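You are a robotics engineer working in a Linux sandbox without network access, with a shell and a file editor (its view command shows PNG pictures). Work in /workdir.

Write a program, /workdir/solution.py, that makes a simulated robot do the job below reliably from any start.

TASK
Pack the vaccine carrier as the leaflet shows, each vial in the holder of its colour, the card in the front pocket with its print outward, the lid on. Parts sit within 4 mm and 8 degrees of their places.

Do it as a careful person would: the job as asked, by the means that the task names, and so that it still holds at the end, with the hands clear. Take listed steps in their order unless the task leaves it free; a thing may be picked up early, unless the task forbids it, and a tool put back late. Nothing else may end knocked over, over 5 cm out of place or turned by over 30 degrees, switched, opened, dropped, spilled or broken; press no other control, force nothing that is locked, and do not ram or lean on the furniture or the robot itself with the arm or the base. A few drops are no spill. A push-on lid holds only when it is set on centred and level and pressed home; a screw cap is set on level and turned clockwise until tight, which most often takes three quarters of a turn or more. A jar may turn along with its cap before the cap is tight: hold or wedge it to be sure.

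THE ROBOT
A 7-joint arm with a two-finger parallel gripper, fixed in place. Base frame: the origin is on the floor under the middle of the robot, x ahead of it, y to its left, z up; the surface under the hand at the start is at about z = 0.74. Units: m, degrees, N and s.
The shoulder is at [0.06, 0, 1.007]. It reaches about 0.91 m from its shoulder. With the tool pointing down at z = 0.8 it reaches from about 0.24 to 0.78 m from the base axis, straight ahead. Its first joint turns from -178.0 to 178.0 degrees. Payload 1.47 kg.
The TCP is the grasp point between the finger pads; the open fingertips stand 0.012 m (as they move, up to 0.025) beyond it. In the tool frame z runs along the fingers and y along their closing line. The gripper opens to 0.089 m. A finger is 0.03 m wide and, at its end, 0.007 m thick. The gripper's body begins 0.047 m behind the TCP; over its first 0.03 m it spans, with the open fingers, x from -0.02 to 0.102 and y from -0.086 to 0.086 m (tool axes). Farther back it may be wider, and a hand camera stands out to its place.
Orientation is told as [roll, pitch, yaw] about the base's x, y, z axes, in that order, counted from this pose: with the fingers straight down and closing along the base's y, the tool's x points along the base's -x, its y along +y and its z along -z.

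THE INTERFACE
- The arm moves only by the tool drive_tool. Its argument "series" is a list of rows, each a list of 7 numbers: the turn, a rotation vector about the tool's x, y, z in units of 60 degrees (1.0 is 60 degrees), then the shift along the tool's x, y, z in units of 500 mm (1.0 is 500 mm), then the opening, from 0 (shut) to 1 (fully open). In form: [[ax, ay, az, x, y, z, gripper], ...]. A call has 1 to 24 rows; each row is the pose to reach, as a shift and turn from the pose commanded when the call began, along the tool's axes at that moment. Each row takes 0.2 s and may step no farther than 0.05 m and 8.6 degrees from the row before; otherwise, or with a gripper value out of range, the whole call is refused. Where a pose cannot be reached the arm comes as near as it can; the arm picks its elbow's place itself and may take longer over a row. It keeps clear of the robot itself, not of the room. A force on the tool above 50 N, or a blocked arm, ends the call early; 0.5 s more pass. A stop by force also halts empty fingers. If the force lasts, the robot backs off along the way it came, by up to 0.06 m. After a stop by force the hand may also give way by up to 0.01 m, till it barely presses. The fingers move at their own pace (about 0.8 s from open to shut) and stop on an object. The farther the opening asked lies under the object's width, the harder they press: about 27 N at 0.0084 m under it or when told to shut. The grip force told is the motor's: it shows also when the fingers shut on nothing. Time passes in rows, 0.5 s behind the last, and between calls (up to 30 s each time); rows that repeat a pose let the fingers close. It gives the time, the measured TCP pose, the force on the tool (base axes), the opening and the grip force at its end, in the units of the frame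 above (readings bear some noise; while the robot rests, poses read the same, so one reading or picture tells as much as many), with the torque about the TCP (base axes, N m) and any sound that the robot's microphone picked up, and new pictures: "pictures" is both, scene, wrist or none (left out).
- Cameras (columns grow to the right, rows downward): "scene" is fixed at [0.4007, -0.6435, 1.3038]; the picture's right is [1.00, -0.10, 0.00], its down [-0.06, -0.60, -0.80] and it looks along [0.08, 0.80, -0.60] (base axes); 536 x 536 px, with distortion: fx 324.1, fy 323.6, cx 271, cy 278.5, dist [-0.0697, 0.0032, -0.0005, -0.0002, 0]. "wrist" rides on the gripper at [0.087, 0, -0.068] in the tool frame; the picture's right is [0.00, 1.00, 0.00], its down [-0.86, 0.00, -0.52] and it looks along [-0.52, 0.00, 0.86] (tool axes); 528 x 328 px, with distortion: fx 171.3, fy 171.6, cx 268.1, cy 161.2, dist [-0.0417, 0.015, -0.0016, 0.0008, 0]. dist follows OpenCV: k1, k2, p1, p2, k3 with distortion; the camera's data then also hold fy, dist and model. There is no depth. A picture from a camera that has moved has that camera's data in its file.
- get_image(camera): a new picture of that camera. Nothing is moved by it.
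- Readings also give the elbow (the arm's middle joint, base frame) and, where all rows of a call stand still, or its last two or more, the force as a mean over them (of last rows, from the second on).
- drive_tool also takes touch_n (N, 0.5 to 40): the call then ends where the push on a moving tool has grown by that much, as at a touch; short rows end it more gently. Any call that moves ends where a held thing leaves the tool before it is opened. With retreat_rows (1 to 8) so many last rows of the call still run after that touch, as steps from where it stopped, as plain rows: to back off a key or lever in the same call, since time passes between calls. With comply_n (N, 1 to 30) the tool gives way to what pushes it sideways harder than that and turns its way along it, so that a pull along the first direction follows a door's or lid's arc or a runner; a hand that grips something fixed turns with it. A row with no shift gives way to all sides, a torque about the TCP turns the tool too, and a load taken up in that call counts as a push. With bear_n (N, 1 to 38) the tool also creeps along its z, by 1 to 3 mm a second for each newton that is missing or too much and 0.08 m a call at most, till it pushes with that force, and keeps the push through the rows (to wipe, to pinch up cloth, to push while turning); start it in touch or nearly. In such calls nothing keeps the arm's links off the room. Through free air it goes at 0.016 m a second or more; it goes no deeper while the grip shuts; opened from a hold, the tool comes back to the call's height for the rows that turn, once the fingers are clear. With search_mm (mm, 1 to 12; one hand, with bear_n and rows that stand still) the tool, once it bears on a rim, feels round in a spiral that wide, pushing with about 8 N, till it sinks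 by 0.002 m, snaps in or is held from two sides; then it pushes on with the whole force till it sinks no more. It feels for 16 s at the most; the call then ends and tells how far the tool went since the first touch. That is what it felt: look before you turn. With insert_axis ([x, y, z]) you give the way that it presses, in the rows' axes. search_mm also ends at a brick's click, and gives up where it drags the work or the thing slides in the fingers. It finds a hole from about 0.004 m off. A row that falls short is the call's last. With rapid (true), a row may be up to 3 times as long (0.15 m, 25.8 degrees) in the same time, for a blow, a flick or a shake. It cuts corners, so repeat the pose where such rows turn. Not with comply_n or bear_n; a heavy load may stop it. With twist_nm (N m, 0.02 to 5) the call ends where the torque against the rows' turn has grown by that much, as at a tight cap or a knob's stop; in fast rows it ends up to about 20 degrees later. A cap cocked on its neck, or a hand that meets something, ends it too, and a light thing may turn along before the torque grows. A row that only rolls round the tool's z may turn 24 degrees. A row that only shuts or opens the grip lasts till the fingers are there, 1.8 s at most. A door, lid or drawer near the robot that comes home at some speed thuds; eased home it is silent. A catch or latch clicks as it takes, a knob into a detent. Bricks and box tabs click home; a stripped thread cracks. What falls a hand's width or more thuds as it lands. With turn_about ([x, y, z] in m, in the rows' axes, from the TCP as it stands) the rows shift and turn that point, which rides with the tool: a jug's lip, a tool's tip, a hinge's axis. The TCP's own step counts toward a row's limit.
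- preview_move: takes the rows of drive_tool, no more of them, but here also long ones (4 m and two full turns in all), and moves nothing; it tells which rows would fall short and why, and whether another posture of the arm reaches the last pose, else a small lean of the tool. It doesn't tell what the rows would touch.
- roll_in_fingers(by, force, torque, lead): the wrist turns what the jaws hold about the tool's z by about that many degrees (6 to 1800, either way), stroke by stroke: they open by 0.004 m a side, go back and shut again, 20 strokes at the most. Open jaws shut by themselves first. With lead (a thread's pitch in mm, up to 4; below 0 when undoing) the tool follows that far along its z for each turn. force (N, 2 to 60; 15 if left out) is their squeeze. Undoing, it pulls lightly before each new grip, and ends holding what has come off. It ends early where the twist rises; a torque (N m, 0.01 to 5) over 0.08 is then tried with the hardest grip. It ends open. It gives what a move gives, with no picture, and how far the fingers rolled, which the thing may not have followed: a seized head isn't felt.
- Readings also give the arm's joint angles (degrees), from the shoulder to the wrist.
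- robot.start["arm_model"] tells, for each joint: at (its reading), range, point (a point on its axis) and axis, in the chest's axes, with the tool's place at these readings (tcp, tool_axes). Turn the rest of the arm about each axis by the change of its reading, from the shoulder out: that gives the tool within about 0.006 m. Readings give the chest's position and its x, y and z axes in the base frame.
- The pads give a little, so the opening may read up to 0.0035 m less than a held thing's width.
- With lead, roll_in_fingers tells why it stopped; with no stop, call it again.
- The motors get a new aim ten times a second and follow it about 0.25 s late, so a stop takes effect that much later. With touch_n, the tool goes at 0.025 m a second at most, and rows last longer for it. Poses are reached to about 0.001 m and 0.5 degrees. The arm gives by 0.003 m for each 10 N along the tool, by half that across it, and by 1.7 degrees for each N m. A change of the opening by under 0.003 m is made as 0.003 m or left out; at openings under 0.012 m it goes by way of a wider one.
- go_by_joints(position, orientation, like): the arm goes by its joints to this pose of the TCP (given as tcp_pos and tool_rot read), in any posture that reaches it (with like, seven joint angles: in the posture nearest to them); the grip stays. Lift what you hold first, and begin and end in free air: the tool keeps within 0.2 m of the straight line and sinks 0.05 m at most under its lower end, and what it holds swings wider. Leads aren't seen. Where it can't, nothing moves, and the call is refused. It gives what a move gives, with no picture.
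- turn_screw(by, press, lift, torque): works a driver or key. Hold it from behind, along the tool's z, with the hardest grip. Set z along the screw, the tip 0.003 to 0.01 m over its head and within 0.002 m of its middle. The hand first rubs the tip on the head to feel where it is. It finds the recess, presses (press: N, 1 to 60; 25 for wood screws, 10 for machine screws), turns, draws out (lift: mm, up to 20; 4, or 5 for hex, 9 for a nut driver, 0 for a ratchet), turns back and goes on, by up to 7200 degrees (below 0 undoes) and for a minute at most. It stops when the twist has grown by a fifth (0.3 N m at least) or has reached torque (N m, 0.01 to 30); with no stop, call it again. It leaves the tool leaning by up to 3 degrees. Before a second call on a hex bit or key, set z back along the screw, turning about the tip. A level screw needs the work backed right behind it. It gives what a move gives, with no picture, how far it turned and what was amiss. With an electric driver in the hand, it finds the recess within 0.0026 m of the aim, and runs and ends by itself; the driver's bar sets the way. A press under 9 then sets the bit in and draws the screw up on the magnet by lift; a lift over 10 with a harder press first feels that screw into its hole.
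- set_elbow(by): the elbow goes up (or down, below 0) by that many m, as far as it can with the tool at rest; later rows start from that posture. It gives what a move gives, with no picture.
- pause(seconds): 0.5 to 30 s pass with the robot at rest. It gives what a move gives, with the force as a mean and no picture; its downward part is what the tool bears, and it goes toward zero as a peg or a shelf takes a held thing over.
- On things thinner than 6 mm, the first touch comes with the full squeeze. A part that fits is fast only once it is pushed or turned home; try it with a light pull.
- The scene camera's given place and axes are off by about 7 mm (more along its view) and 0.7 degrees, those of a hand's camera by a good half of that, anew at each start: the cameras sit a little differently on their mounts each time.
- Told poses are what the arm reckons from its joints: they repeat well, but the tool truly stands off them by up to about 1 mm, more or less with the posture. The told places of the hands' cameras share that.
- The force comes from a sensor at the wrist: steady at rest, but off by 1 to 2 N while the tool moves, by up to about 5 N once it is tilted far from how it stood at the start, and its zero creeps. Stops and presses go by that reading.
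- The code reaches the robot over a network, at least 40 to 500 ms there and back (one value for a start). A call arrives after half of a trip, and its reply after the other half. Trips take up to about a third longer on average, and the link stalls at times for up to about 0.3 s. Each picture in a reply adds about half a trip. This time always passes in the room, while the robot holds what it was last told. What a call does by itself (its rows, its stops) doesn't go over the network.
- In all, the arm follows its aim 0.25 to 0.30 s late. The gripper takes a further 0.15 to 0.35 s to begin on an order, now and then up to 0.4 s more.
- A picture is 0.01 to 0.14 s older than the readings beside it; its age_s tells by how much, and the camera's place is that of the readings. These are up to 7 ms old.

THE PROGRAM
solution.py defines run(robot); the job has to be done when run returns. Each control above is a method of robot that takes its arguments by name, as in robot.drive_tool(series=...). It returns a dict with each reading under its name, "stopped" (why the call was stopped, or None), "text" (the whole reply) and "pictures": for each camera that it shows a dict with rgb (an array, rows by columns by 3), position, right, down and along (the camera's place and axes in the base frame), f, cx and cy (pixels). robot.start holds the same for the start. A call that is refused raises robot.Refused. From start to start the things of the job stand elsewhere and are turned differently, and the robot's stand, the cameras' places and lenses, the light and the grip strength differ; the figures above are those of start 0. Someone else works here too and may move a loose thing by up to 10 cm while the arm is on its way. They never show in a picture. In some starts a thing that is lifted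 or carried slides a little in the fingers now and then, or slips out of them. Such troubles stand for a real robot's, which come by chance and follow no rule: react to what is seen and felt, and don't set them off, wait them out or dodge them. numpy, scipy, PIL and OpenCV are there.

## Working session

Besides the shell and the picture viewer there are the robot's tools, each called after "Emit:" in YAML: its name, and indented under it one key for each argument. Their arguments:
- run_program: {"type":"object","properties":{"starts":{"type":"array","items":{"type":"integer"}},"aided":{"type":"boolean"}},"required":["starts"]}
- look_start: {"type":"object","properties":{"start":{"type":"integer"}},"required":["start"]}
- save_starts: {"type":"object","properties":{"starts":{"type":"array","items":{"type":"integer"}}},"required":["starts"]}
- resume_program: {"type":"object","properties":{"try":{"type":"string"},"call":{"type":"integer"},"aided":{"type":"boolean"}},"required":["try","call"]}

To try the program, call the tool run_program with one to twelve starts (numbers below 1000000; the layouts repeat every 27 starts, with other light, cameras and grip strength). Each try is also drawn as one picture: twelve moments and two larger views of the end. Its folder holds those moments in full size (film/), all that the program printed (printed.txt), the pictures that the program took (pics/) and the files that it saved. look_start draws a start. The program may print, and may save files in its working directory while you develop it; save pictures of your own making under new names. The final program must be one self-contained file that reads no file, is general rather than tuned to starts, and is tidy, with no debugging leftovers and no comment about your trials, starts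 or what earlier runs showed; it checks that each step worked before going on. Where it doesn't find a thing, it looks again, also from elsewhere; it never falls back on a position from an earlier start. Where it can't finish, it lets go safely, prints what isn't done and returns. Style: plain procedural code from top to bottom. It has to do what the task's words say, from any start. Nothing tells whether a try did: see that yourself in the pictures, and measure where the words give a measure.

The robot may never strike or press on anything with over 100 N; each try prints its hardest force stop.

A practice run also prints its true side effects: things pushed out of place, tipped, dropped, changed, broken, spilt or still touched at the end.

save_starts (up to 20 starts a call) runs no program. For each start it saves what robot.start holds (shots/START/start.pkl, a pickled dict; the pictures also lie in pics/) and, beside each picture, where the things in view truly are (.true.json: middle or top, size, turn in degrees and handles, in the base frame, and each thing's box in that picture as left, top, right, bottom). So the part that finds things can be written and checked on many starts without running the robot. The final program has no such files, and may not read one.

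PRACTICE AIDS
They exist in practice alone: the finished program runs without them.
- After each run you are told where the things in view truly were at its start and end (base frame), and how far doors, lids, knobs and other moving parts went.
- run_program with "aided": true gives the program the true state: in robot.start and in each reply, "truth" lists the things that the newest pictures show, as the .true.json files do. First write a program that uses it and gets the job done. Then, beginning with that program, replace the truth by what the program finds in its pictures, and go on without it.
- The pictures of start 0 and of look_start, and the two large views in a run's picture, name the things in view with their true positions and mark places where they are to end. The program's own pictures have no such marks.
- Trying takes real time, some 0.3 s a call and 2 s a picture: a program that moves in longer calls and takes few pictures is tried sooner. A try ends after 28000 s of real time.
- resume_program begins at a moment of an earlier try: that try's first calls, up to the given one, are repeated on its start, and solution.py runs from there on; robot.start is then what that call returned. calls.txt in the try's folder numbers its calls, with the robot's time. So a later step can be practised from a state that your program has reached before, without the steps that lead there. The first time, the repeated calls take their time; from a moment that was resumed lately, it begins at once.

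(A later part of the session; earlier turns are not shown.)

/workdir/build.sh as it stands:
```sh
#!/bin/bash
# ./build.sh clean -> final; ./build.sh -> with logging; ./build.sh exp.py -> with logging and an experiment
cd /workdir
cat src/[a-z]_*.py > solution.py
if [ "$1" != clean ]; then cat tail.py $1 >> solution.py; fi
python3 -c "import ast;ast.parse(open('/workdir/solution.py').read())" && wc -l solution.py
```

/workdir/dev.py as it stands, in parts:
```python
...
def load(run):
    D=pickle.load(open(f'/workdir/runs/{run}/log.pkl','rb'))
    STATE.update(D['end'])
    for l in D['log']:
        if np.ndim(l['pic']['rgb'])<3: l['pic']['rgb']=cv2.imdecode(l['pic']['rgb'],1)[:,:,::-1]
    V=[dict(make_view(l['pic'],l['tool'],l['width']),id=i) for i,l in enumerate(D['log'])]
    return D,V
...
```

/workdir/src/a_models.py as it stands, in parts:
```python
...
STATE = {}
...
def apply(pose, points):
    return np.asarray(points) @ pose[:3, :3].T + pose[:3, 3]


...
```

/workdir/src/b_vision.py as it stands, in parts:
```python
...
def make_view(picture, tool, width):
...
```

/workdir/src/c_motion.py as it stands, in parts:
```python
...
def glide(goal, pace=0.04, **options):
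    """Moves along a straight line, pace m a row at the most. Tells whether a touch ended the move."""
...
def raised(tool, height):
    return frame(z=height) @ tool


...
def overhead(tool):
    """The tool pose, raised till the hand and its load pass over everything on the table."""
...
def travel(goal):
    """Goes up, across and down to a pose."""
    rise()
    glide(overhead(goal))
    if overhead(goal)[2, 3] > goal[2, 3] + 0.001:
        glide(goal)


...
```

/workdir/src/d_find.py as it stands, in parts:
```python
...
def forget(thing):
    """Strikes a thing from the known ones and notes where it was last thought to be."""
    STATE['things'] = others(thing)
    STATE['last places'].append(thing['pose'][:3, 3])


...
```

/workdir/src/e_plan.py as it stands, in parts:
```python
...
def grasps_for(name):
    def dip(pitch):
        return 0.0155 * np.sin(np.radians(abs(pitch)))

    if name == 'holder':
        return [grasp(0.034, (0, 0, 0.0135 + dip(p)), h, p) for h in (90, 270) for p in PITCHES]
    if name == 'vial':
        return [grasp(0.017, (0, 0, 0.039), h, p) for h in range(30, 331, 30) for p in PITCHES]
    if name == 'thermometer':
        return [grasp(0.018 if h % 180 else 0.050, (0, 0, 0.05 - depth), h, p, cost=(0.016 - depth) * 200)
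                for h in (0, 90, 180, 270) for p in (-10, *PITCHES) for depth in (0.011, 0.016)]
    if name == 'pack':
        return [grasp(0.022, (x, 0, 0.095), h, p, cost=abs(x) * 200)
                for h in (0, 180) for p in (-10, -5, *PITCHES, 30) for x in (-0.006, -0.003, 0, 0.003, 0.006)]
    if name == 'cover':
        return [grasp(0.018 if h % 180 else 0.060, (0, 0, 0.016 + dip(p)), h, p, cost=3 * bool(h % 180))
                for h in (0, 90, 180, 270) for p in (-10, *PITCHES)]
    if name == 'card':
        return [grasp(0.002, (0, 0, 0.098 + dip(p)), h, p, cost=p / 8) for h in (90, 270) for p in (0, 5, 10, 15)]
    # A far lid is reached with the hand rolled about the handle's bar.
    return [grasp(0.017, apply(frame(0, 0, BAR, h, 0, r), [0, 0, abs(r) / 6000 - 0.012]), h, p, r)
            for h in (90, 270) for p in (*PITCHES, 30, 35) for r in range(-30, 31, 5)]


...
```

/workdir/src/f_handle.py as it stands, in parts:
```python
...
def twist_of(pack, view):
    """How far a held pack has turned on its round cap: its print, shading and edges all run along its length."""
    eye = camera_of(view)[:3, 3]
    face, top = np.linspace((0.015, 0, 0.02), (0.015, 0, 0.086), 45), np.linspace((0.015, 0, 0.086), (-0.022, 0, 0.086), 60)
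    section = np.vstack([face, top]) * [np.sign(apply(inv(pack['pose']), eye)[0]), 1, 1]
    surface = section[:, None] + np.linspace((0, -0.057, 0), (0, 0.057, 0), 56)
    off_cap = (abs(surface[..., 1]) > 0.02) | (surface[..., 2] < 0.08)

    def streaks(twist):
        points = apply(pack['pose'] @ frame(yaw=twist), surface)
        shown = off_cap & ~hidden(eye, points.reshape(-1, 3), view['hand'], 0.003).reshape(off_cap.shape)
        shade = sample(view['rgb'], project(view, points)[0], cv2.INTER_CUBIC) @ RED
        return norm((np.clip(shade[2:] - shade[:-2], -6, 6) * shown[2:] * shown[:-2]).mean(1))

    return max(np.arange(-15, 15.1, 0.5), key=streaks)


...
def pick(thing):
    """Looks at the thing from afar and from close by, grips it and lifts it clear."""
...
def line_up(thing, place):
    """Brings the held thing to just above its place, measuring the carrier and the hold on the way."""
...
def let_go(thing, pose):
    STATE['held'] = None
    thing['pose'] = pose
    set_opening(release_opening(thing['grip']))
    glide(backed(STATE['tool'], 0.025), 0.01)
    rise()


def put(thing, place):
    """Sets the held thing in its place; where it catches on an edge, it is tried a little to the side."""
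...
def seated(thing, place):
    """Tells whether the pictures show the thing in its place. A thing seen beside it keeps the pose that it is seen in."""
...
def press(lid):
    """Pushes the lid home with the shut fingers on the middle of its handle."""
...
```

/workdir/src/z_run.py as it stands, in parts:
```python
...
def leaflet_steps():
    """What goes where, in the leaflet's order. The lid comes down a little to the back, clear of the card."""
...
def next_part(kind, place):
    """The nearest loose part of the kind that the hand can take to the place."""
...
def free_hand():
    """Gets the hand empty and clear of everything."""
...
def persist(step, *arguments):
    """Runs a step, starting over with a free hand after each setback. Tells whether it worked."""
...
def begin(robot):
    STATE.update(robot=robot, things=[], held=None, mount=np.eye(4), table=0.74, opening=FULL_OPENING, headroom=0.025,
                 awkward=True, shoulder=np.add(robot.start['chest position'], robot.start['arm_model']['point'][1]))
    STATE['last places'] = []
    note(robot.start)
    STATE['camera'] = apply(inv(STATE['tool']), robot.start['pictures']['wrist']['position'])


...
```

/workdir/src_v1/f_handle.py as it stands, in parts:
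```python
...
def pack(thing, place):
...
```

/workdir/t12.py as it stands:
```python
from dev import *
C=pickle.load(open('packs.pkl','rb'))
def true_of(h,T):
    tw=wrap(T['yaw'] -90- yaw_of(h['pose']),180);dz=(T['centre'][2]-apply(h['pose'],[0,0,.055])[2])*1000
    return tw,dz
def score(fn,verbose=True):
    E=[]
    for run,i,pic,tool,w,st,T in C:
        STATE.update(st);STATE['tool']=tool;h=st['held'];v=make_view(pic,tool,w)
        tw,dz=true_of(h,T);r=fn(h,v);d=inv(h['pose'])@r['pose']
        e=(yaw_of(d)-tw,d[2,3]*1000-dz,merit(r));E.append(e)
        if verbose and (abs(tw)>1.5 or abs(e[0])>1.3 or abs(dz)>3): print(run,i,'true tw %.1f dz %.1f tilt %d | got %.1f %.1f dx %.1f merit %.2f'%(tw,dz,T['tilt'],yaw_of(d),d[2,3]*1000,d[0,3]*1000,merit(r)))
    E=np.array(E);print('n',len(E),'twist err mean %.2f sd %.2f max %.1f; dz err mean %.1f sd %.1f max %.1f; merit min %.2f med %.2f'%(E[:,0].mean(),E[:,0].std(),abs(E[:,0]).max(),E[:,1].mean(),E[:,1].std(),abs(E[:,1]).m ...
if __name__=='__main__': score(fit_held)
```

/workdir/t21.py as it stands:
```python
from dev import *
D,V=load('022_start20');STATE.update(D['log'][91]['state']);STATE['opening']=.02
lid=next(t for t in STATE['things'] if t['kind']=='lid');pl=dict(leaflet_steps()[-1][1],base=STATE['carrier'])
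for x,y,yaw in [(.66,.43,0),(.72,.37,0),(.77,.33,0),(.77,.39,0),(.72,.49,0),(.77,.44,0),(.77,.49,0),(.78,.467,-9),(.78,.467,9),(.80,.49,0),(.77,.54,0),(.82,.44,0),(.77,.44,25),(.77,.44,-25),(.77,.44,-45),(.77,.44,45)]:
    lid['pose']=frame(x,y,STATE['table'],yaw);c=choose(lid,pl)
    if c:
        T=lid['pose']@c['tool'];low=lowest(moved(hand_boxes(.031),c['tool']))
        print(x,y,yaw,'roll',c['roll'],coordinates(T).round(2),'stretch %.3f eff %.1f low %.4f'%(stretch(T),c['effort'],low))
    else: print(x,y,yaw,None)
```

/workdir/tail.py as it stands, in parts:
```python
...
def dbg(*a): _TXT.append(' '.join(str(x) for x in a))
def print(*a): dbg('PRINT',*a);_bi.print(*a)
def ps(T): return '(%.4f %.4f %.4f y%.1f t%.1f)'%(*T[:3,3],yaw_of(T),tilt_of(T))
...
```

```bash
cd /workdir && sed -i 's/for r in range(-30, 31, 5)\]/for r in range(-45, 46, 5)]/' src/e_plan.py && python3 t21.py | tail -11; python3 - <<'E'
import glob,json
out=[]
for d in sorted(glob.glob('shots/*'),key=lambda s:int(s.split('/')[1])):
    f=glob.glob(d+'/**/*scene*.true.json',recursive=True)
    if not f: continue
    T=json.load(open(f[0]));T=T['things'] if isinstance(T,dict) else T
    g=lambda w:[ [round(v,2) for v in t['centre'][:2]] for t in T if w in t['name']]
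    out.append((d[6:],g('lid'),g('vaccine carrier')))
print(out)
E
cat t18.out
cat > exp5.py <<'E'
def experiment(robot):
    global grasps_for
    begin(robot);persist(find_carrier);persist(survey)
    kind,place=leaflet_steps()[-1];pl=dict(place,base=STATE['carrier']);g0=grasps_for
    for roll in (45,35,25,20):
        grasps_for=lambda n:[g for g in g0(n) if g['roll']>=roll]
        try:
            free_hand();dbg('TRY',roll);t=next_part(kind,pl);tool=t['pose']@t['grip']['tool'];pick(t);hold=t['hold'];line_up(t,pl)
            dbg('turned',ps(inv(hold)@t['hold']))
            if roll==20: put(t,pl);dbg(seated(t,pl));press(t);dbg(seated(t,pl));break
            travel(overhead(tool));glide(raised(tool,.002),.004,touch_n=12);let_go(t,t['origin']);forget(t)
        except RuntimeError as e: print('failed',roll,e)
E
./build.sh exp5.py
```

```text
0.77 0.44 0 roll 20 [  0.77   0.43   0.81 281.17  28.02  22.8 ] stretch 0.636 eff 11.5 low 0.0352
0.77 0.49 0 roll 30 [  0.76   0.48   0.81 286.1   25.66  33.69] stretch 0.637 eff 15.0 low 0.0343
0.78 0.467 -9 roll 25 [  0.77   0.45   0.81 277.48  31.32  29.65] stretch 0.632 eff 13.1 low 0.0336
0.78 0.467 9 roll 35 [  0.77   0.46   0.81 287.74  12.24  35.94] stretch 0.637 eff 15.6 low 0.0371
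0.8 0.49 0 roll 45 [  0.79   0.48   0.81 296.34  23.93  50.68] stretch 0.637 eff 20.8 low 0.0329
0.77 0.54 0 None
0.82 0.44 0 roll 40 [  0.81   0.43   0.81 290.36  22.52  44.1 ] stretch 0.637 eff 18.5 low 0.0338
0.77 0.44 25 roll 30 [  0.76   0.43   0.81 300.04   8.65  30.38] stretch 0.636 eff 13.6 low 0.0387
0.77 0.44 -25 roll 5 [  0.76   0.43   0.81 248.49  34.85   6.1 ] stretch 0.633 eff 6.0 low 0.0364
0.77 0.44 -45 roll 0 [  0.76   0.43   0.81 225.    35.     0.  ] stretch 0.622 eff 3.1 low 0.0374
0.77 0.44 45 roll -30 [  0.76   0.44   0.81 129.96   8.65 -30.38] stretch 0.633 eff 13.9 low 0.0387
[('0', [], [[0.61, 0.04]]), ('1', [], [[0.56, 0.2]]), ('2', [], [[0.52, 0.05]]), ('3', [], [[0.69, 0.09]]), ('4', [], [[0.57, 0.15]]), ('5', [], [[0.66, 0.05]]), ('6', [], [[0.61, 0.24]]), ('7', [], [[0.52, 0.2]]), ('8', [], [[0.67, 0.04]]), ('9', [], [[0.68, 0.05]]), ('10', [], [[0.64, 0.19]]), ('11', [], [[0.71, 0.15]]), ('12', [], [[0.65, 0.1]]), ('13', [], [[0.6, 0.09]]), ('14', [], [[0.6, 0.1]]), ('15', [], [[0.59, 0.15]]), ('16', [], [[0.69, 0.15]]), ('17', [], [[0.6, 0.1]]), ('18', [], [[0.66, 0.1]]), ('19', [], [[0.68, 0.04]]), ('20', [], [[0.68, 0.16]]), ('21', [], [[0.6, 0.1]]), ('22', [], [[0.66, 0.05]]), ('23', [], [[0.7, 0.1]]), ('24', [], [[0.67, 0.04]]), ('25', [], [[0.61, 0.2]]), ('26', [], [[0.72, 0.1]]), ('27', [[0.67, 0.34]], [[0.61, 0.04]]), ('28', [], [[0.56, 0.2]])]
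1282 solution.py
```

Emit:
run_program:
  starts: [20,11]
  aided: true

```text
start 20: the program ran to its end; ended at 367 s after 163 calls; force stops 0; side effects: none; picture: runs/023_start20/film.png
truly, at the start (base frame, m): vaccine carrier middle [0.675, 0.156, 0.814], turned -91.0 degrees; coolant pack middle [0.572, -0.085, 0.799], turned -90.0 degrees; coolant pack middle [0.634, -0.085, 0.799], turned -90.0 degrees; coolant pack middle [0.696, -0.085, 0.799], turned -90.0 degrees; coolant pack middle [0.758, -0.085, 0.799], turned -90.0 degrees; green vial holder middle [0.585, 0.544, 0.758], turned -88.0 degrees; green-capped vial middle [0.528, 0.595, 0.767], turned -118.0 degrees; green-capped vial middle [0.531, 0.484, 0.767], turned -93.0 degrees; green-capped vial middle [0.532, 0.447, 0.767], turned -68.0 degrees; green-capped vial middle [0.535, 0.373, 0.767], turned -43.0 degrees; orange vial holder middle [0.589, 0.388, 0.758], turned -88.0 degrees; orange-capped vial middle [0.529, 0.558, 0.767], turned -118.0 degrees; orange-capped vial middle [0.53, 0.521, 0.767], turned -93.0 degrees; orange-capped vial middle [0.534, 0.41, 0.767], turned -68.0 degrees; orange-capped vial middle [0.536, 0.336, 0.767], turned -43.0 degrees; carrier thermometer middle [0.508, -0.114, 0.765], turned -97.0 degrees
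truly, at the end (base frame, m): vaccine carrier middle [0.675, 0.156, 0.814], turned -92.0 degrees; coolant pack middle [0.572, -0.085, 0.799], turned -90.0 degrees; coolant pack middle [0.634, -0.085, 0.799], turned -90.0 degrees; coolant pack middle [0.696, -0.085, 0.799], turned -90.0 degrees; coolant pack middle [0.758, -0.085, 0.799], turned -90.0 degrees; green vial holder middle [0.585, 0.544, 0.758], turned -88.0 degrees; green-capped vial middle [0.528, 0.595, 0.767], turned -118.0 degrees; green-capped vial middle [0.531, 0.484, 0.767], turned -93.0 degrees; green-capped vial middle [0.532, 0.447, 0.767], turned -68.0 degrees; green-capped vial middle [0.535, 0.373, 0.767], turned -43.0 degrees; orange vial holder middle [0.589, 0.388, 0.758], turned -88.0 degrees; orange-capped vial middle [0.529, 0.558, 0.767], turned -118.0 degrees; orange-capped vial middle [0.53, 0.521, 0.767], turned -93.0 degrees; orange-capped vial middle [0.534, 0.41, 0.767], turned -68.0 degrees; orange-capped vial middle [0.536, 0.336, 0.767], turned -43.0 degrees; carrier thermometer middle [0.508, -0.114, 0.765], turned -97.0 degrees
END cpu 10 time 366.4 calls 163 pics 39

start 11: the program ran to its end; ended at 353 s after 163 calls; force stops 0; side effects: none; picture: runs/023_start11/film.png
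truly, at the start (base frame, m): vaccine carrier middle [0.713, 0.146, 0.814], turned -91.0 degrees; coolant pack middle [0.572, -0.085, 0.799], turned -90.0 degrees; coolant pack middle [0.634, -0.085, 0.799], turned -90.0 degrees; coolant pack middle [0.696, -0.085, 0.799], turned -90.0 degrees; coolant pack middle [0.758, -0.085, 0.799], turned -90.0 degrees; green vial holder middle [0.592, 0.558, 0.758], turned -90.0 degrees; green-capped vial middle [0.536, 0.61, 0.767], turned -120.0 degrees; green-capped vial middle [0.537, 0.499, 0.767], turned -95.0 degrees; green-capped vial middle [0.537, 0.462, 0.767], turned -70.0 degrees; green-capped vial middle [0.537, 0.388, 0.767], turned -45.0 degrees; orange vial holder middle [0.592, 0.402, 0.758], turned -90.0 degrees; orange-capped vial middle [0.537, 0.573, 0.767], turned -120.0 degrees; orange-capped vial middle [0.537, 0.536, 0.767], turned -95.0 degrees; orange-capped vial middle [0.537, 0.425, 0.767], turned -70.0 degrees; orange-capped vial middle [0.537, 0.351, 0.767], turned -45.0 degrees; carrier thermometer middle [0.584, -0.188, 0.769], turned -11.0 degrees
truly, at the end (base frame, m): vaccine carrier middle [0.713, 0.146, 0.814], turned -91.0 degrees; coolant pack middle [0.572, -0.085, 0.799], turned -90.0 degrees; coolant pack middle [0.634, -0.085, 0.799], turned -90.0 degrees; coolant pack middle [0.696, -0.085, 0.799], turned -90.0 degrees; coolant pack middle [0.758, -0.085, 0.799], turned -90.0 degrees; green vial holder middle [0.592, 0.558, 0.758], turned -90.0 degrees; green-capped vial middle [0.536, 0.61, 0.767], turned -120.0 degrees; green-capped vial middle [0.537, 0.499, 0.767], turned -95.0 degrees; green-capped vial middle [0.537, 0.462, 0.767], turned -70.0 degrees; green-capped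 vial middle [0.537, 0.388, 0.767], turned -45.0 degrees; orange vial holder middle [0.592, 0.402, 0.758], turned -90.0 degrees; orange-capped vial middle [0.537, 0.573, 0.767], turned -120.0 degrees; orange-capped vial middle [0.537, 0.536, 0.767], turned -95.0 degrees; orange-capped vial middle [0.537, 0.425, 0.767], turned -70.0 degrees; orange-capped vial middle [0.537, 0.351, 0.767], turned -45.0 degrees; carrier thermometer middle [0.584, -0.188, 0.769], turned -11.0 degrees
END cpu 11 time 353.1 calls 163 pics 39
```

```bash
cd /workdir && for s in 20 11; do grep -E "search card|TRY|PLAN|PICKED|fit_held|turned|drive|LOWERED|SEATED|search lid|PRINT" runs/023_start$s/dbg.txt | cut -c1-190; done; cat t18.out
```

```text
  search lid [7, 6] 
  search card [7, 6] (0.5633 -0.2648 0.7443 y0.2 t0.0) e0.96 c1.00 n78
  search lid [9, 8] (0.7690 0.4398 0.7402 y-180.0 t0.0) e0.99 c1.00 n158
TRY 45
PLAN lid effort 16.2 [0.755, 0.438, 0.813, 273.586, 3.533, 45.109] [0.664, 0.154, 0.95, 271.939, 3.533, 45.109]
  drive 32 {'touch_n': 4} t 79.7 stop  err 0.0006 [0.7557, 0.4375, 0.8124] F [0.0, -0.4, 0.4] w 0.0311 
PICKED lid 0.0224 27.9 [0.0, -0.6, -2.0]
  fit fit_held lid [12] (0.6773 0.1543 1.0362 y178.2 t0.5) e0.95 c1.00 n41 d [1.0, 1.1, 0.3] [0.2, -0.2, 0.0]
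  fit fit_held lid [13] (0.6772 0.1539 0.9003 y178.1 t0.8) e0.89 c1.00 n47 d [0.9, 1.0, 0.2] [0.3, -0.4, -0.1]
turned (-0.0000 -0.0000 -0.0000 y-0.0 t0.0)
  drive 43 {'touch_n': 12} t 107.3 stop  err 0.0007 [0.756, 0.4375, 0.9876] F [0.0, -0.6, -2.3] w 0.0224 
  drive 44 {'touch_n': 12} t 112.8 stop  err 0.0006 [0.7556, 0.4378, 0.9007] F [-0.1, -0.5, -2.4] w 0.0224 
  drive 45 {'touch_n': 12} t 118.3 stop  err 0.0007 [0.7542, 0.4375, 0.8152] F [-0.4, -0.3, -2.3] w 0.0224 
TRY 35
  search lid [14, 15, 16] (0.7683 0.4401 0.7398 y-0.2 t0.0) e0.91 c1.00 n210
PLAN lid effort 13.3 [0.758, 0.434, 0.813, 278.585, 12.24, 35.939] [0.668, 0.15, 0.95, 277.136, 12.24, 35.939]
  drive 65 {'touch_n': 4} t 158.1 stop  err 0.0003 [0.7588, 0.4337, 0.8119] F [0.1, -0.4, 0.3] w 0.0308 
PICKED lid 0.0227 27.9 [-0.1, -0.1, -2.5]
  fit fit_held lid [19] (0.6804 0.1568 1.0058 y-1.1 t2.5) e0.92 c1.00 n48 d [1.6, 0.5, 0.4] [1.0, -2.4, 0.2]
  fit fit_held lid [20] (0.6788 0.1565 0.9003 y-1.5 t0.3) e0.84 c1.00 n51 d [0.5, 0.1, -0.3] [0.0, -0.2, 0.1]
turned (0.0016 0.0005 0.0004 y0.1 t2.6)
  drive 76 {'touch_n': 12} t 185.3 stop  err 0.0008 [0.7563, 0.4337, 0.9736] F [-0.3, -0.4, -2.4] w 0.0224 
  drive 77 {'touch_n': 12} t 190.8 stop  err 0.0002 [0.7571, 0.4337, 0.886] F [0.1, -0.2, -2.4] w 0.0224 
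  drive 78 {'touch_n': 12} t 195.6 stop  err 0.0012 [0.7578, 0.4326, 0.8151] F [0.1, -0.2, -0.1] w 0.0227 
TRY 25
  search lid [21, 22, 23] (0.7688 0.4382 0.7398 y0.6 t0.0) e0.91 c1.00 n210
PLAN lid effort 11.8 [0.763, 0.428, 0.811, 281.764, 22.521, 27.226] [0.672, 0.146, 0.949, 279.547, 22.521, 27.226]
  drive 98 {'touch_n': 4} t 235.3 stop  err 0.0008 [0.7637, 0.4283, 0.811] F [-0.1, -0.6, 0.7] w 0.0318 
PICKED lid 0.022 27.8 [-0.1, -0.9, -2.2]
  fit fit_held lid [26] (0.6786 0.1559 0.9756 y-1.8 t0.6) e0.87 c0.86 n61 d [-0.1, -0.2, 0.3] [-0.1, -0.5, -0.2]
  fit fit_held lid [27] (0.6783 0.1553 0.9007 y-1.8 t0.6) e0.85 c0.86 n61 d [-0.1, -0.3, 0.3] [-0.1, -0.5, -0.2]
turned (-0.0000 0.0000 0.0000 y-0.0 t0.0)
  drive 109 {'touch_n': 12} t 261.9 stop  err 0.0004 [0.7533, 0.4273, 0.9467] F [0.1, -0.3, -2.2] w 0.022 
  drive 110 {'touch_n': 12} t 267.4 stop  err 0.0008 [0.7596, 0.4282, 0.8605] F [0.2, -0.2, -2.1] w 0.022 
  drive 111 {'touch_n': 12} t 270.9 stop  err 0.0007 [0.7625, 0.4272, 0.8127] F [0.0, -0.3, -2.1] w 0.022 
TRY 20
  search lid [28, 29, 30] (0.7685 0.4367 0.7398 y1.0 t0.0) e0.92 c1.00 n209
PLAN lid effort 11.3 [0.764, 0.424, 0.81, 282.152, 28.024, 22.796] [0.674, 0.144, 0.948, 279.569, 28.024, 22.796]
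  drive 131 {'touch_n': 4} t 310.5 stop  err 0.0005 [0.7653, 0.4249, 0.8095] F [-0.3, -0.3, 0.7] w 0.029 
PICKED lid 0.0217 27.9 [0.0, -0.5, -2.3]
  fit fit_held lid [33] (0.6784 0.1558 0.9622 y-1.6 t0.5) e0.80 c0.86 n64 d [-0.0, -0.3, 0.6] [-0.2, -0.4, -0.2]
  fit fit_held lid [34] (0.6791 0.1563 0.9017 y-1.6 t0.6) e0.78 c0.86 n67 d [-0.0, -0.3, 0.4] [-0.2, -0.4, -0.2]
turned (0.0000 0.0000 -0.0000 y-0.0 t0.0)
  fit fit_held lid [35] (0.6792 0.1561 0.9613 y-2.0 t0.3) e0.83 c1.00 n63 d [-0.3, -0.2, 0.5] [-0.1, -0.4, -0.2]
  fit fit_held lid [36] (0.6795 0.1549 0.9016 y-1.9 t0.8) e0.82 c0.86 n67 d [-0.2, -0.3, 0.7] [-0.1, -0.5, -0.3]
  drive 148 {'touch_n': 3.5} t 338.8 stop  err 0.0003 [0.6782, 0.1435, 0.9604] F [0.3, -0.2, -2.3] w 0.0217 
  drive 149 {'touch_n': 3.5} t 340.3 stop  err 0.0004 [0.6748, 0.1433, 0.9603] F [0.1, -0.4, -2.2] w 0.0217 
  drive 150 {'touch_n': 3.5} t 341.8 stop  err 0.0007 [0.6736, 0.1441, 0.9554] F [0.2, -0.3, -2.2] w 0.0217 
  drive 151 {'touch_n': 3.5} t 344.9 stop stopped in row 12: the force on the tool changed by as much  err 0.0044 [0.6742, 0.1437, 0.9471] F [0.1, -0.5, -2.2] w 0.0217 
LOWERED lid True (0, 0) depth -0.6 [0.1, -0.5, -2.2] (-0.0004 -0.0000 0.1379 y0.1 t0.4)
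SEATED lid True 
  drive 159 {'touch_n': 3} t 359.9 stop stopped in row 14: the force on the tool changed by as much  err 0.0088 [0.679, 0.1563, 0.9677] F [-0.3, 0.1, 0.6] w 0.0 
  drive 160 {'bear_n': 36, 'comply_n': 3} t 363.6 stop  err 0.0004 [0.6792, 0.1566, 0.9676] F [-0.7, -1.1, 36.0] w 0.0 
  drive 161 {} t 366.4 stop  err 0.0288 [0.6769, 0.1547, 0.989] F [-0.4, 0.0, -0.1] w 0.0 [-14.7, 46.2, 54.2, 61.5, -36.1, 88.9, -57.9]
SEATED lid True 
  search lid [7, 6] 
  search card [7, 6] (0.5649 -0.2653 0.7430 y-0.4 t0.0) e0.91 c1.00 n78
  search lid [9, 8] (0.7708 0.4397 0.7405 y-180.0 t0.0) e1.00 c1.00 n161
TRY 45
PLAN lid effort 16.2 [0.756, 0.438, 0.813, 273.556, 3.533, 45.109] [0.703, 0.144, 0.951, 272.06, 3.533, 45.109]
  drive 32 {'touch_n': 4} t 76.5 stop  err 0.0005 [0.7568, 0.4368, 0.8126] F [0.6, 1.6, 0.8] w 0.0314 
PICKED lid 0.0224 27.8 [0.7, 1.7, -1.9]
  fit fit_held lid [12] (0.7171 0.1451 1.0372 y178.7 t0.3) e0.97 c1.00 n38 d [0.2, 0.3, 0.9] [0.2, 0.4, -0.1]
  fit fit_held lid [13] (0.7181 0.1440 0.9007 y178.5 t0.1) e0.89 c1.00 n44 d [-0.5, 0.9, -0.8] [0.0, 0.1, 0.1]
turned (0.0002 0.0003 0.0009 y-0.1 t0.4)
  drive 43 {'touch_n': 12} t 103.1 stop  err 0.0003 [0.7571, 0.4375, 0.9888] F [0.5, 1.6, -2.0] w 0.0224 
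  drive 44 {'touch_n': 12} t 108.5 stop  err 0.0002 [0.7569, 0.4375, 0.902] F [0.3, 1.5, -1.8] w 0.0224 
  drive 45 {'touch_n': 12} t 113.9 stop  err 0.0007 [0.7558, 0.4372, 0.8145] F [0.7, 1.9, -2.0] w 0.0224 
TRY 35
  search lid [14, 15, 16] (0.7702 0.4400 0.7402 y0.1 t0.0) e0.89 c1.00 n203
PLAN lid effort 13.3 [0.76, 0.433, 0.813, 278.794, 12.24, 35.939] [0.707, 0.139, 0.951, 277.257, 12.24, 35.939]
  drive 65 {'touch_n': 4} t 152.3 stop  err 0.0007 [0.7596, 0.4338, 0.8131] F [0.2, 0.7, 0.7] w 0.0307 
PICKED lid 0.0227 28.2 [0.1, 0.7, -2.0]
  fit fit_held lid [19] (0.7169 0.1446 1.0075 y-0.7 t1.9) e0.87 c1.00 n52 d [0.5, -0.8, 0.6] [1.3, -1.5, 0.8]
  fit fit_held lid [20] (0.7181 0.1465 0.9013 y-1.6 t0.2) e0.84 c1.00 n55 d [0.2, 0.9, 0.2] [-0.1, -0.1, 0.0]
turned (0.0005 -0.0008 0.0006 y0.8 t2.0)
  drive 76 {'touch_n': 12} t 178.5 stop  err 0.0005 [0.7561, 0.4333, 0.9736] F [0.0, 0.5, -2.0] w 0.0227 
  drive 77 {'touch_n': 12} t 184.0 stop  err 0.0007 [0.7584, 0.4327, 0.8864] F [0.1, 0.6, -2.0] w 0.0227 
  drive 78 {'touch_n': 12} t 188.6 stop  err 0.0013 [0.7597, 0.4336, 0.8162] F [0.8, 0.8, 0.4] w 0.0227 
TRY 25
  search lid [21, 22, 23] (0.7695 0.4393 0.7404 y1.3 t0.0) e0.95 c1.00 n202
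PLAN lid effort 12.0 [0.764, 0.429, 0.812, 282.424, 22.521, 27.226] [0.711, 0.135, 0.95, 279.668, 22.521, 27.226]
  drive 98 {'touch_n': 4} t 226.6 stop  err 0.0007 [0.7641, 0.4283, 0.811] F [0.0, 0.2, 0.5] w 0.032 
PICKED lid 0.0221 27.7 [0.0, 0.0, -2.3]
  fit fit_held lid [26] (0.7170 0.1446 0.9774 y-1.7 t0.4) e0.82 c1.00 n60 d [-0.0, -0.7, 0.6] [-0.2, -0.5, 0.1]
  fit fit_held lid [27] (0.7171 0.1437 0.9020 y-1.3 t0.6) e0.88 c1.00 n60 d [0.4, -0.8, 0.4] [-0.2, -0.6, 0.1]
turned (0.0000 0.0000 0.0000 y0.0 t0.0)
  drive 109 {'touch_n': 12} t 252.1 stop  err 0.0004 [0.7531, 0.429, 0.9477] F [-0.2, 0.1, -2.0] w 0.0221 
  drive 110 {'touch_n': 12} t 257.5 stop  err 0.0006 [0.7594, 0.4287, 0.8615] F [0.1, 0.0, -2.0] w 0.0221 
  drive 111 {'touch_n': 12} t 260.9 stop  err 0.0007 [0.7637, 0.429, 0.8133] F [0.0, 0.3, -2.0] w 0.0221 
TRY 20
  search lid [28, 29, 30] (0.7698 0.4391 0.7405 y1.4 t0.0) e0.88 c1.00 n202
PLAN lid effort 11.6 [0.766, 0.427, 0.811, 282.523, 28.024, 22.796] [0.713, 0.133, 0.949, 279.69, 28.024, 22.796]
  drive 131 {'touch_n': 4} t 298.9 stop  err 0.0008 [0.7659, 0.4267, 0.8111] F [-0.1, -0.3, 0.4] w 0.0291 
PICKED lid 0.0218 27.9 [0.0, -0.5, -2.4]
  fit fit_held lid [33] (0.7174 0.1454 0.9620 y-1.2 t0.5) e0.84 c1.00 n70 d [-0.1, -0.1, 1.1] [-0.1, -0.6, -0.0]
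  fit fit_held lid [34] (0.7176 0.1462 0.9018 y-1.3 t0.1) e0.88 c1.00 n69 d [-0.1, 0.1, -0.1] [0.0, 0.1, -0.0]
turned (-0.0001 -0.0001 0.0011 y-0.0 t0.6)
  fit fit_held lid [35] (0.7173 0.1455 0.9619 y-1.3 t0.1) e0.80 c1.00 n70 d [0.2, -0.1, 0.1] [0.0, -0.1, 0.0]
  fit fit_held lid [36] (0.7183 0.1462 0.9017 y-1.8 t0.5) e0.88 c1.00 n64 d [0.3, -0.1, -0.0] [0.0, -0.1, -0.0]
  drive 148 {'touch_n': 3.5} t 326.0 stop  err 0.0006 [0.7175, 0.1332, 0.9613] F [0.1, -0.3, -2.3] w 0.0218 
  drive 149 {'touch_n': 3.5} t 327.4 stop  err 0.0005 [0.7138, 0.1324, 0.9608] F [0.1, -0.3, -2.2] w 0.0218 
  drive 150 {'touch_n': 3.5} t 328.9 stop  err 0.0009 [0.7125, 0.1326, 0.9563] F [0.2, -0.1, -2.1] w 0.0218 
  drive 151 {'touch_n': 3.5} t 331.9 stop stopped in row 12: the force on the tool changed by as much  err 0.0050 [0.7135, 0.1329, 0.9486] F [0.0, -0.4, -1.4] w 0.0218 
LOWERED lid True (0, 0) depth 0.0 [0.0, -0.4, -1.4] (-0.0001 0.0001 0.1385 y0.1 t0.2)
SEATED lid True 
  drive 159 {'touch_n': 3} t 346.6 stop stopped in row 16: the force on the tool changed by as much  err 0.0084 [0.7174, 0.1454, 0.9683] F [0.3, -0.3, 0.8] w 0.0 
  drive 160 {'bear_n': 36, 'comply_n': 3} t 350.4 stop  err 0.0005 [0.717, 0.1455, 0.9681] F [-1.2, -0.2, 35.7] w 0.0 
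  drive 161 {} t 353.1 stop  err 0.0295 [0.7163, 0.1445, 0.9886] F [0.4, -0.3, -0.2] w 0.0 [-3.7, 56.2, 49.3, 38.2, -39.9, 96.7, -64.6]
SEATED lid True 
{'zlo': 0.05, 'clip': 4} sd 0.45 max 1.4 rival ratios [0.86 0.86 0.86 0.88 0.9  0.9 ] med 0.74 0 []
{'zlo': 0.055, 'clip': 6} sd 0.45 max 1.1 rival ratios [0.87 0.88 0.88 0.89 0.89 0.93] med 0.77 0 []
{'zlo': 0.04, 'clip': 3} sd 0.46 max 1.4 rival ratios [0.84 0.85 0.85 0.85 0.87 0.89] med 0.73 0 []
{'zlo': 0.055, 'clip': 3} sd 0.45 max 1.4 rival ratios [0.87 0.87 0.88 0.88 0.91 0.92] med 0.76 0 []
```

```bash
cd /workdir && python3 - <<'E'
def sub(f,a,b):
    s=open(f).read();assert s.count(a)==1,(f,a,s.count(a));open(f,'w').write(s.replace(a,b))
sub('src/f_handle.py',"""    face, top = np.linspace((0.015, 0, 0.02), (0.015, 0, 0.086), 45), np.linspace((0.015, 0, 0.086), (-0.022, 0, 0.086), 60)
    section = np.vstack([face, top]) * [np.sign(apply(inv(pack['pose']), eye)[0]), 1, 1]
""","""    ahead, _, above = apply(inv(pack['pose']), eye)
    slant = max(0, abs(ahead) - 0.015) / (above - 0.045)
    face = np.linspace((0.015, 0, 0.045), (0.015, 0, 0.086), int(68 * slant), endpoint=False)
    section = np.vstack([face, np.linspace((0.015, 0, 0.086), (-0.022, 0, 0.086), 62)]) * [np.sign(ahead), 1, 1]
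""")
sub('src/f_handle.py',"shade[:-2], -6, 6)","shade[:-2], -4, 4)")
E
cat > t22.py <<'E'
from t12 import *
E=[]
for run,i,pic,tool,w,st,T in C:
    STATE.update(st);h=st['held'];v=make_view(pic,tool,w);E.append(twist_of(h,v)-true_of(h,T)[0])
print(np.std(E),np.abs(E).max(),np.mean(E))
E
python3 t22.py; ./build.sh
```

```text
0.46168886473736565 1.3834066984190656 -0.17456182036728304
1272 solution.py
```

Emit:
run_program:
  starts: [20,23,108,109,110,115,119,134]
  aided: true

```text
start 20: the program ran to its end; ended at 996 s after 500 calls; force stops 0; side effects: none; picture: runs/024_start20/film.png
truly, at the start (base frame, m): vaccine carrier middle [0.675, 0.156, 0.814], turned -91.0 degrees; coolant pack middle [0.572, -0.085, 0.799], turned -90.0 degrees; coolant pack middle [0.634, -0.085, 0.799], turned -90.0 degrees; coolant pack middle [0.696, -0.085, 0.799], turned -90.0 degrees; coolant pack middle [0.758, -0.085, 0.799], turned -90.0 degrees; green vial holder middle [0.585, 0.544, 0.758], turned -88.0 degrees; green-capped vial middle [0.528, 0.595, 0.767], turned -118.0 degrees; green-capped vial middle [0.531, 0.484, 0.767], turned -93.0 degrees; green-capped vial middle [0.532, 0.447, 0.767], turned -68.0 degrees; green-capped vial middle [0.535, 0.373, 0.767], turned -43.0 degrees; orange vial holder middle [0.589, 0.388, 0.758], turned -88.0 degrees; orange-capped vial middle [0.529, 0.558, 0.767], turned -118.0 degrees; orange-capped vial middle [0.53, 0.521, 0.767], turned -93.0 degrees; orange-capped vial middle [0.534, 0.41, 0.767], turned -68.0 degrees; orange-capped vial middle [0.536, 0.336, 0.767], turned -43.0 degrees; carrier thermometer middle [0.508, -0.114, 0.765], turned -97.0 degrees
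truly, at the end (base frame, m): vaccine carrier middle [0.675, 0.156, 0.814], turned -91.0 degrees; record card middle [0.551, 0.16, 0.848], turned -91.0 degrees; carrier lid middle [0.679, 0.156, 0.911], turned -92.0 degrees
Setback: the cover slipped out of the fingers.
The carrier is packed.
END cpu 19 time 996.2 calls 499 pics 100

start 23: the program ran to its end; ended at 904 s after 488 calls; force stops 0; side effects: none; picture: runs/024_start23/film.png
truly, at the start (base frame, m): vaccine carrier middle [0.704, 0.1, 0.814], turned -86.0 degrees; coolant pack middle [0.572, -0.135, 0.799], turned -90.0 degrees; coolant pack middle [0.634, -0.135, 0.799], turned -90.0 degrees; coolant pack middle [0.696, -0.135, 0.799], turned -90.0 degrees; coolant pack middle [0.758, -0.135, 0.799], turned -90.0 degrees; green vial holder middle [0.582, 0.488, 0.758], turned -90.0 degrees; green-capped vial middle [0.527, 0.54, 0.767], turned -120.0 degrees; green-capped vial middle [0.527, 0.429, 0.767], turned -95.0 degrees; green-capped vial middle [0.527, 0.392, 0.767], turned -70.0 degrees; green-capped vial middle [0.527, 0.318, 0.767], turned -45.0 degrees; orange vial holder middle [0.582, 0.332, 0.758], turned -90.0 degrees; orange-capped vial middle [0.527, 0.503, 0.767], turned -120.0 degrees; orange-capped vial middle [0.527, 0.466, 0.767], turned -95.0 degrees; orange-capped vial middle [0.527, 0.355, 0.767], turned -70.0 degrees; orange-capped vial middle [0.527, 0.281, 0.767], turned -45.0 degrees; carrier thermometer middle [0.557, -0.248, 0.769], turned 108.0 degrees
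truly, at the end (base frame, m): vaccine carrier middle [0.704, 0.1, 0.814], turned -86.0 degrees; record card middle [0.579, 0.092, 0.848], turned -86.0 degrees; carrier lid middle [0.707, 0.1, 0.911], turned -86.0 degrees
The carrier is packed.
END cpu 18 time 904.4 calls 488 pics 95

start 108: the program ran to its end; ended at 1116 s after 507 calls; force stops 0; side effects: none; picture: runs/024_start108/film.png
truly, at the start (base frame, m): vaccine carrier middle [0.613, 0.043, 0.814], turned -89.0 degrees; coolant pack middle [0.471, -0.181, 0.799], turned -90.0 degrees; coolant pack middle [0.533, -0.181, 0.799], turned -90.0 degrees; coolant pack middle [0.595, -0.181, 0.799], turned -90.0 degrees; coolant pack middle [0.657, -0.181, 0.799], turned -90.0 degrees; green vial holder middle [0.494, 0.451, 0.758], turned -92.0 degrees; green-capped vial middle [0.441, 0.505, 0.767], turned -122.0 degrees; green-capped vial middle [0.436, 0.395, 0.767], turned -97.0 degrees; green-capped vial middle [0.435, 0.358, 0.767], turned -72.0 degrees; green-capped vial middle [0.432, 0.284, 0.767], turned -47.0 degrees; orange vial holder middle [0.487, 0.295, 0.758], turned -92.0 degrees; orange-capped vial middle [0.439, 0.468, 0.767], turned -122.0 degrees; orange-capped vial middle [0.438, 0.432, 0.767], turned -97.0 degrees; orange-capped vial middle [0.433, 0.321, 0.767], turned -72.0 degrees; orange-capped vial middle [0.43, 0.247, 0.767], turned -47.0 degrees; carrier thermometer middle [0.512, -0.301, 0.769], turned -90.0 degrees
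truly, at the end (base frame, m): vaccine carrier middle [0.613, 0.043, 0.814], turned -89.0 degrees; record card middle [0.488, 0.041, 0.848], turned -89.0 degrees; carrier lid middle [0.616, 0.043, 0.911], turned -89.0 degrees; vial tray middle [0.463, 0.374, 0.746], turned -92.0 degrees
Setback: the lid slipped out of the fingers.
The carrier is packed.
END cpu 19 time 1115.8 calls 507 pics 99

start 109: the program ran to its end; ended at 942 s after 481 calls; force stops 0; side effects: none; picture: runs/024_start109/film.png
truly, at the start (base frame, m): vaccine carrier middle [0.565, 0.198, 0.814], turned -91.0 degrees; coolant pack middle [0.472, -0.031, 0.799], turned -91.0 degrees; coolant pack middle [0.534, -0.032, 0.799], turned -91.0 degrees; coolant pack middle [0.596, -0.033, 0.799], turned -91.0 degrees; coolant pack middle [0.658, -0.033, 0.799], turned -91.0 degrees; green vial holder middle [0.484, 0.607, 0.758], turned -87.0 degrees; green-capped vial middle [0.426, 0.656, 0.767], turned -117.0 degrees; green-capped vial middle [0.432, 0.545, 0.767], turned -92.0 degrees; green-capped vial middle [0.434, 0.508, 0.767], turned -67.0 degrees; green-capped vial middle [0.438, 0.434, 0.767], turned -42.0 degrees; orange vial holder middle [0.492, 0.451, 0.758], turned -87.0 degrees; orange-capped vial middle [0.428, 0.619, 0.767], turned -117.0 degrees; orange-capped vial middle [0.43, 0.582, 0.767], turned -92.0 degrees; orange-capped vial middle [0.436, 0.471, 0.767], turned -67.0 degrees; orange-capped vial middle [0.44, 0.397, 0.767], turned -42.0 degrees; carrier thermometer middle [0.516, -0.226, 0.769], turned -117.0 degrees
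truly, at the end (base frame, m): vaccine carrier middle [0.565, 0.198, 0.814], turned -91.0 degrees; record card middle [0.441, 0.201, 0.848], turned -91.0 degrees; carrier lid middle [0.567, 0.198, 0.911], turned -91.0 degrees; coolant tray middle [0.565, -0.112, 0.757], turned -91.0 degrees
The carrier is packed.
END cpu 17 time 941.6 calls 480 pics 94

start 110: the program ran to its end; ended at 1006 s after 478 calls; force stops 0; side effects: none; picture: runs/024_start110/film.png
truly, at the start (base frame, m): vaccine carrier middle [0.524, 0.049, 0.814], turned -87.0 degrees; coolant pack middle [0.422, -0.185, 0.799], turned -90.0 degrees; coolant pack middle [0.484, -0.185, 0.799], turned -90.0 degrees; coolant pack middle [0.546, -0.185, 0.799], turned -90.0 degrees; coolant pack middle [0.608, -0.185, 0.799], turned -90.0 degrees; green vial holder middle [0.444, 0.436, 0.758], turned -92.0 degrees; green-capped vial middle [0.39, 0.49, 0.767], turned -122.0 degrees; green-capped vial middle [0.387, 0.379, 0.767], turned -97.0 degrees; green-capped vial middle [0.386, 0.342, 0.767], turned -72.0 degrees; green-capped vial middle [0.384, 0.268, 0.767], turned -47.0 degrees; orange vial holder middle [0.439, 0.281, 0.758], turned -92.0 degrees; orange-capped vial middle [0.389, 0.453, 0.767], turned -122.0 degrees; orange-capped vial middle [0.388, 0.416, 0.767], turned -97.0 degrees; orange-capped vial middle [0.385, 0.305, 0.767], turned -72.0 degrees; orange-capped vial middle [0.383, 0.231, 0.767], turned -47.0 degrees; carrier thermometer middle [0.412, -0.3, 0.769], turned 35.0 degrees
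truly, at the end (base frame, m): vaccine carrier middle [0.525, 0.049, 0.814], turned -87.0 degrees; record card middle [0.4, 0.043, 0.848], turned -87.0 degrees; carrier lid middle [0.527, 0.05, 0.911], turned -87.0 degrees; vial tray middle [0.415, 0.359, 0.746], turned -92.0 degrees
Setback: the cover slipped out of the fingers.
The carrier is packed.
END cpu 19 time 1006.0 calls 475 pics 94

start 115: the program ran to its end; ended at 1004 s after 492 calls; force stops 0; side effects: none; picture: runs/024_start115/film.png
truly, at the start (base frame, m): vaccine carrier middle [0.524, 0.196, 0.814], turned -92.0 degrees; coolant pack middle [0.422, -0.035, 0.799], turned -90.0 degrees; coolant pack middle [0.484, -0.035, 0.799], turned -90.0 degrees; coolant pack middle [0.546, -0.035, 0.799], turned -90.0 degrees; coolant pack middle [0.608, -0.035, 0.799], turned -90.0 degrees; green vial holder middle [0.43, 0.598, 0.758], turned -87.0 degrees; green-capped vial middle [0.372, 0.647, 0.767], turned -117.0 degrees; green-capped vial middle [0.378, 0.536, 0.767], turned -92.0 degrees; green-capped vial middle [0.379, 0.499, 0.767], turned -67.0 degrees; green-capped vial middle [0.383, 0.425, 0.767], turned -42.0 degrees; orange vial holder middle [0.437, 0.442, 0.758], turned -87.0 degrees; orange-capped vial middle [0.374, 0.61, 0.767], turned -117.0 degrees; orange-capped vial middle [0.376, 0.573, 0.767], turned -92.0 degrees; orange-capped vial middle [0.381, 0.462, 0.767], turned -67.0 degrees; orange-capped vial middle [0.385, 0.388, 0.767], turned -42.0 degrees; carrier thermometer middle [0.472, -0.211, 0.769], turned -93.0 degrees
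truly, at the end (base frame, m): vaccine carrier middle [0.524, 0.196, 0.814], turned -92.0 degrees; record card middle [0.399, 0.2, 0.848], turned -92.0 degrees; carrier lid middle [0.527, 0.196, 0.911], turned -92.0 degrees; coolant tray middle [0.515, -0.115, 0.757], turned -90.0 degrees
Setback: the cover slipped out of the fingers.
The carrier is packed.
END cpu 17 time 1004.0 calls 490 pics 98

start 119: the program ran to its end; ended at 895 s after 481 calls; force stops 0; side effects: none; picture: runs/024_start119/film.png
truly, at the start (base frame, m): vaccine carrier middle [0.713, 0.146, 0.814], turned -91.0 degrees; coolant pack middle [0.572, -0.085, 0.799], turned -90.0 degrees; coolant pack middle [0.634, -0.085, 0.799], turned -90.0 degrees; coolant pack middle [0.696, -0.085, 0.799], turned -90.0 degrees; coolant pack middle [0.758, -0.085, 0.799], turned -90.0 degrees; green vial holder middle [0.592, 0.558, 0.758], turned -90.0 degrees; green-capped vial middle [0.536, 0.61, 0.767], turned -120.0 degrees; green-capped vial middle [0.537, 0.499, 0.767], turned -95.0 degrees; green-capped vial middle [0.537, 0.462, 0.767], turned -70.0 degrees; green-capped vial middle [0.537, 0.388, 0.767], turned -45.0 degrees; orange vial holder middle [0.592, 0.402, 0.758], turned -90.0 degrees; orange-capped vial middle [0.537, 0.573, 0.767], turned -120.0 degrees; orange-capped vial middle [0.537, 0.536, 0.767], turned -95.0 degrees; orange-capped vial middle [0.537, 0.425, 0.767], turned -70.0 degrees; orange-capped vial middle [0.537, 0.351, 0.767], turned -45.0 degrees; carrier thermometer middle [0.584, -0.188, 0.769], turned -11.0 degrees
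truly, at the end (base frame, m): vaccine carrier middle [0.713, 0.146, 0.814], turned -91.0 degrees; record card middle [0.588, 0.149, 0.848], turned -91.0 degrees; carrier lid middle [0.716, 0.145, 0.911], turned -91.0 degrees
The carrier is packed.
END cpu 16 time 894.6 calls 480 pics 94

start 134: the program ran to its end; ended at 582 s after 320 calls; force stops 0; side effects: none; picture: runs/024_start134/film.png
truly, at the start (base frame, m): vaccine carrier middle [0.721, 0.1, 0.814], turned -90.0 degrees; coolant pack middle [0.572, -0.135, 0.799], turned -90.0 degrees; coolant pack middle [0.634, -0.135, 0.799], turned -90.0 degrees; coolant pack middle [0.696, -0.135, 0.799], turned -90.0 degrees; coolant pack middle [0.758, -0.135, 0.799], turned -90.0 degrees; green vial holder middle [0.589, 0.523, 0.758], turned -94.0 degrees; green-capped vial middle [0.538, 0.578, 0.767], turned -124.0 degrees; green-capped vial middle [0.531, 0.467, 0.767], turned -99.0 degrees; green-capped vial middle [0.528, 0.431, 0.767], turned -74.0 degrees; green-capped vial middle [0.523, 0.357, 0.767], turned -49.0 degrees; orange vial holder middle [0.579, 0.367, 0.758], turned -94.0 degrees; orange-capped vial middle [0.535, 0.541, 0.767], turned -124.0 degrees; orange-capped vial middle [0.533, 0.504, 0.767], turned -99.0 degrees; orange-capped vial middle [0.526, 0.394, 0.767], turned -74.0 degrees; orange-capped vial middle [0.521, 0.32, 0.767], turned -49.0 degrees; carrier thermometer middle [0.5, -0.266, 0.765], turned -41.0 degrees
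truly, at the end (base frame, m): vaccine carrier middle [0.721, 0.1, 0.814], turned -90.0 degrees; coolant pack middle [0.639, 0.099, 0.815], turned -90.0 degrees; coolant pack middle [0.634, -0.135, 0.799], turned -90.0 degrees; coolant pack middle [0.696, -0.135, 0.799], turned -90.0 degrees; coolant pack middle [0.758, -0.135, 0.799], turned -90.0 degrees; green vial holder middle [0.689, 0.1, 0.799], turned -89.0 degrees; green-capped vial middle [0.688, 0.146, 0.812], turned -93.0 degrees; green-capped vial middle [0.69, 0.115, 0.812], turned -38.0 degrees; green-capped vial middle [0.69, 0.085, 0.812], turned 137.0 degrees; green-capped vial middle [0.691, 0.053, 0.812], turned -18.0 degrees; orange vial holder middle [0.76, 0.099, 0.799], turned -90.0 degrees; orange-capped vial middle [0.76, 0.145, 0.812], turned 176.0 degrees; orange-capped vial middle [0.761, 0.114, 0.812], turned 171.0 degrees; orange-capped vial middle [0.76, 0.084, 0.812], turned -164.0 degrees; orange-capped vial middle [0.759, 0.053, 0.812], turned -134.0 degrees; carrier thermometer middle [0.723, 0.1, 0.81], turned -90.0 degrees
Setback: there is no room to grip the pack.
Setback: there is no room to grip the pack.
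Setback: there is no room to grip the pack.
Setback: there is no room to grip the pack.
Setback: there is no room to grip the pack.
Setback: there is no room to grip the pack.
Setback: there is no room to grip the pack.
Not done: pack, pack, pack, cover, card, lid.
END cpu 14 time 582.2 calls 320 pics 66
```

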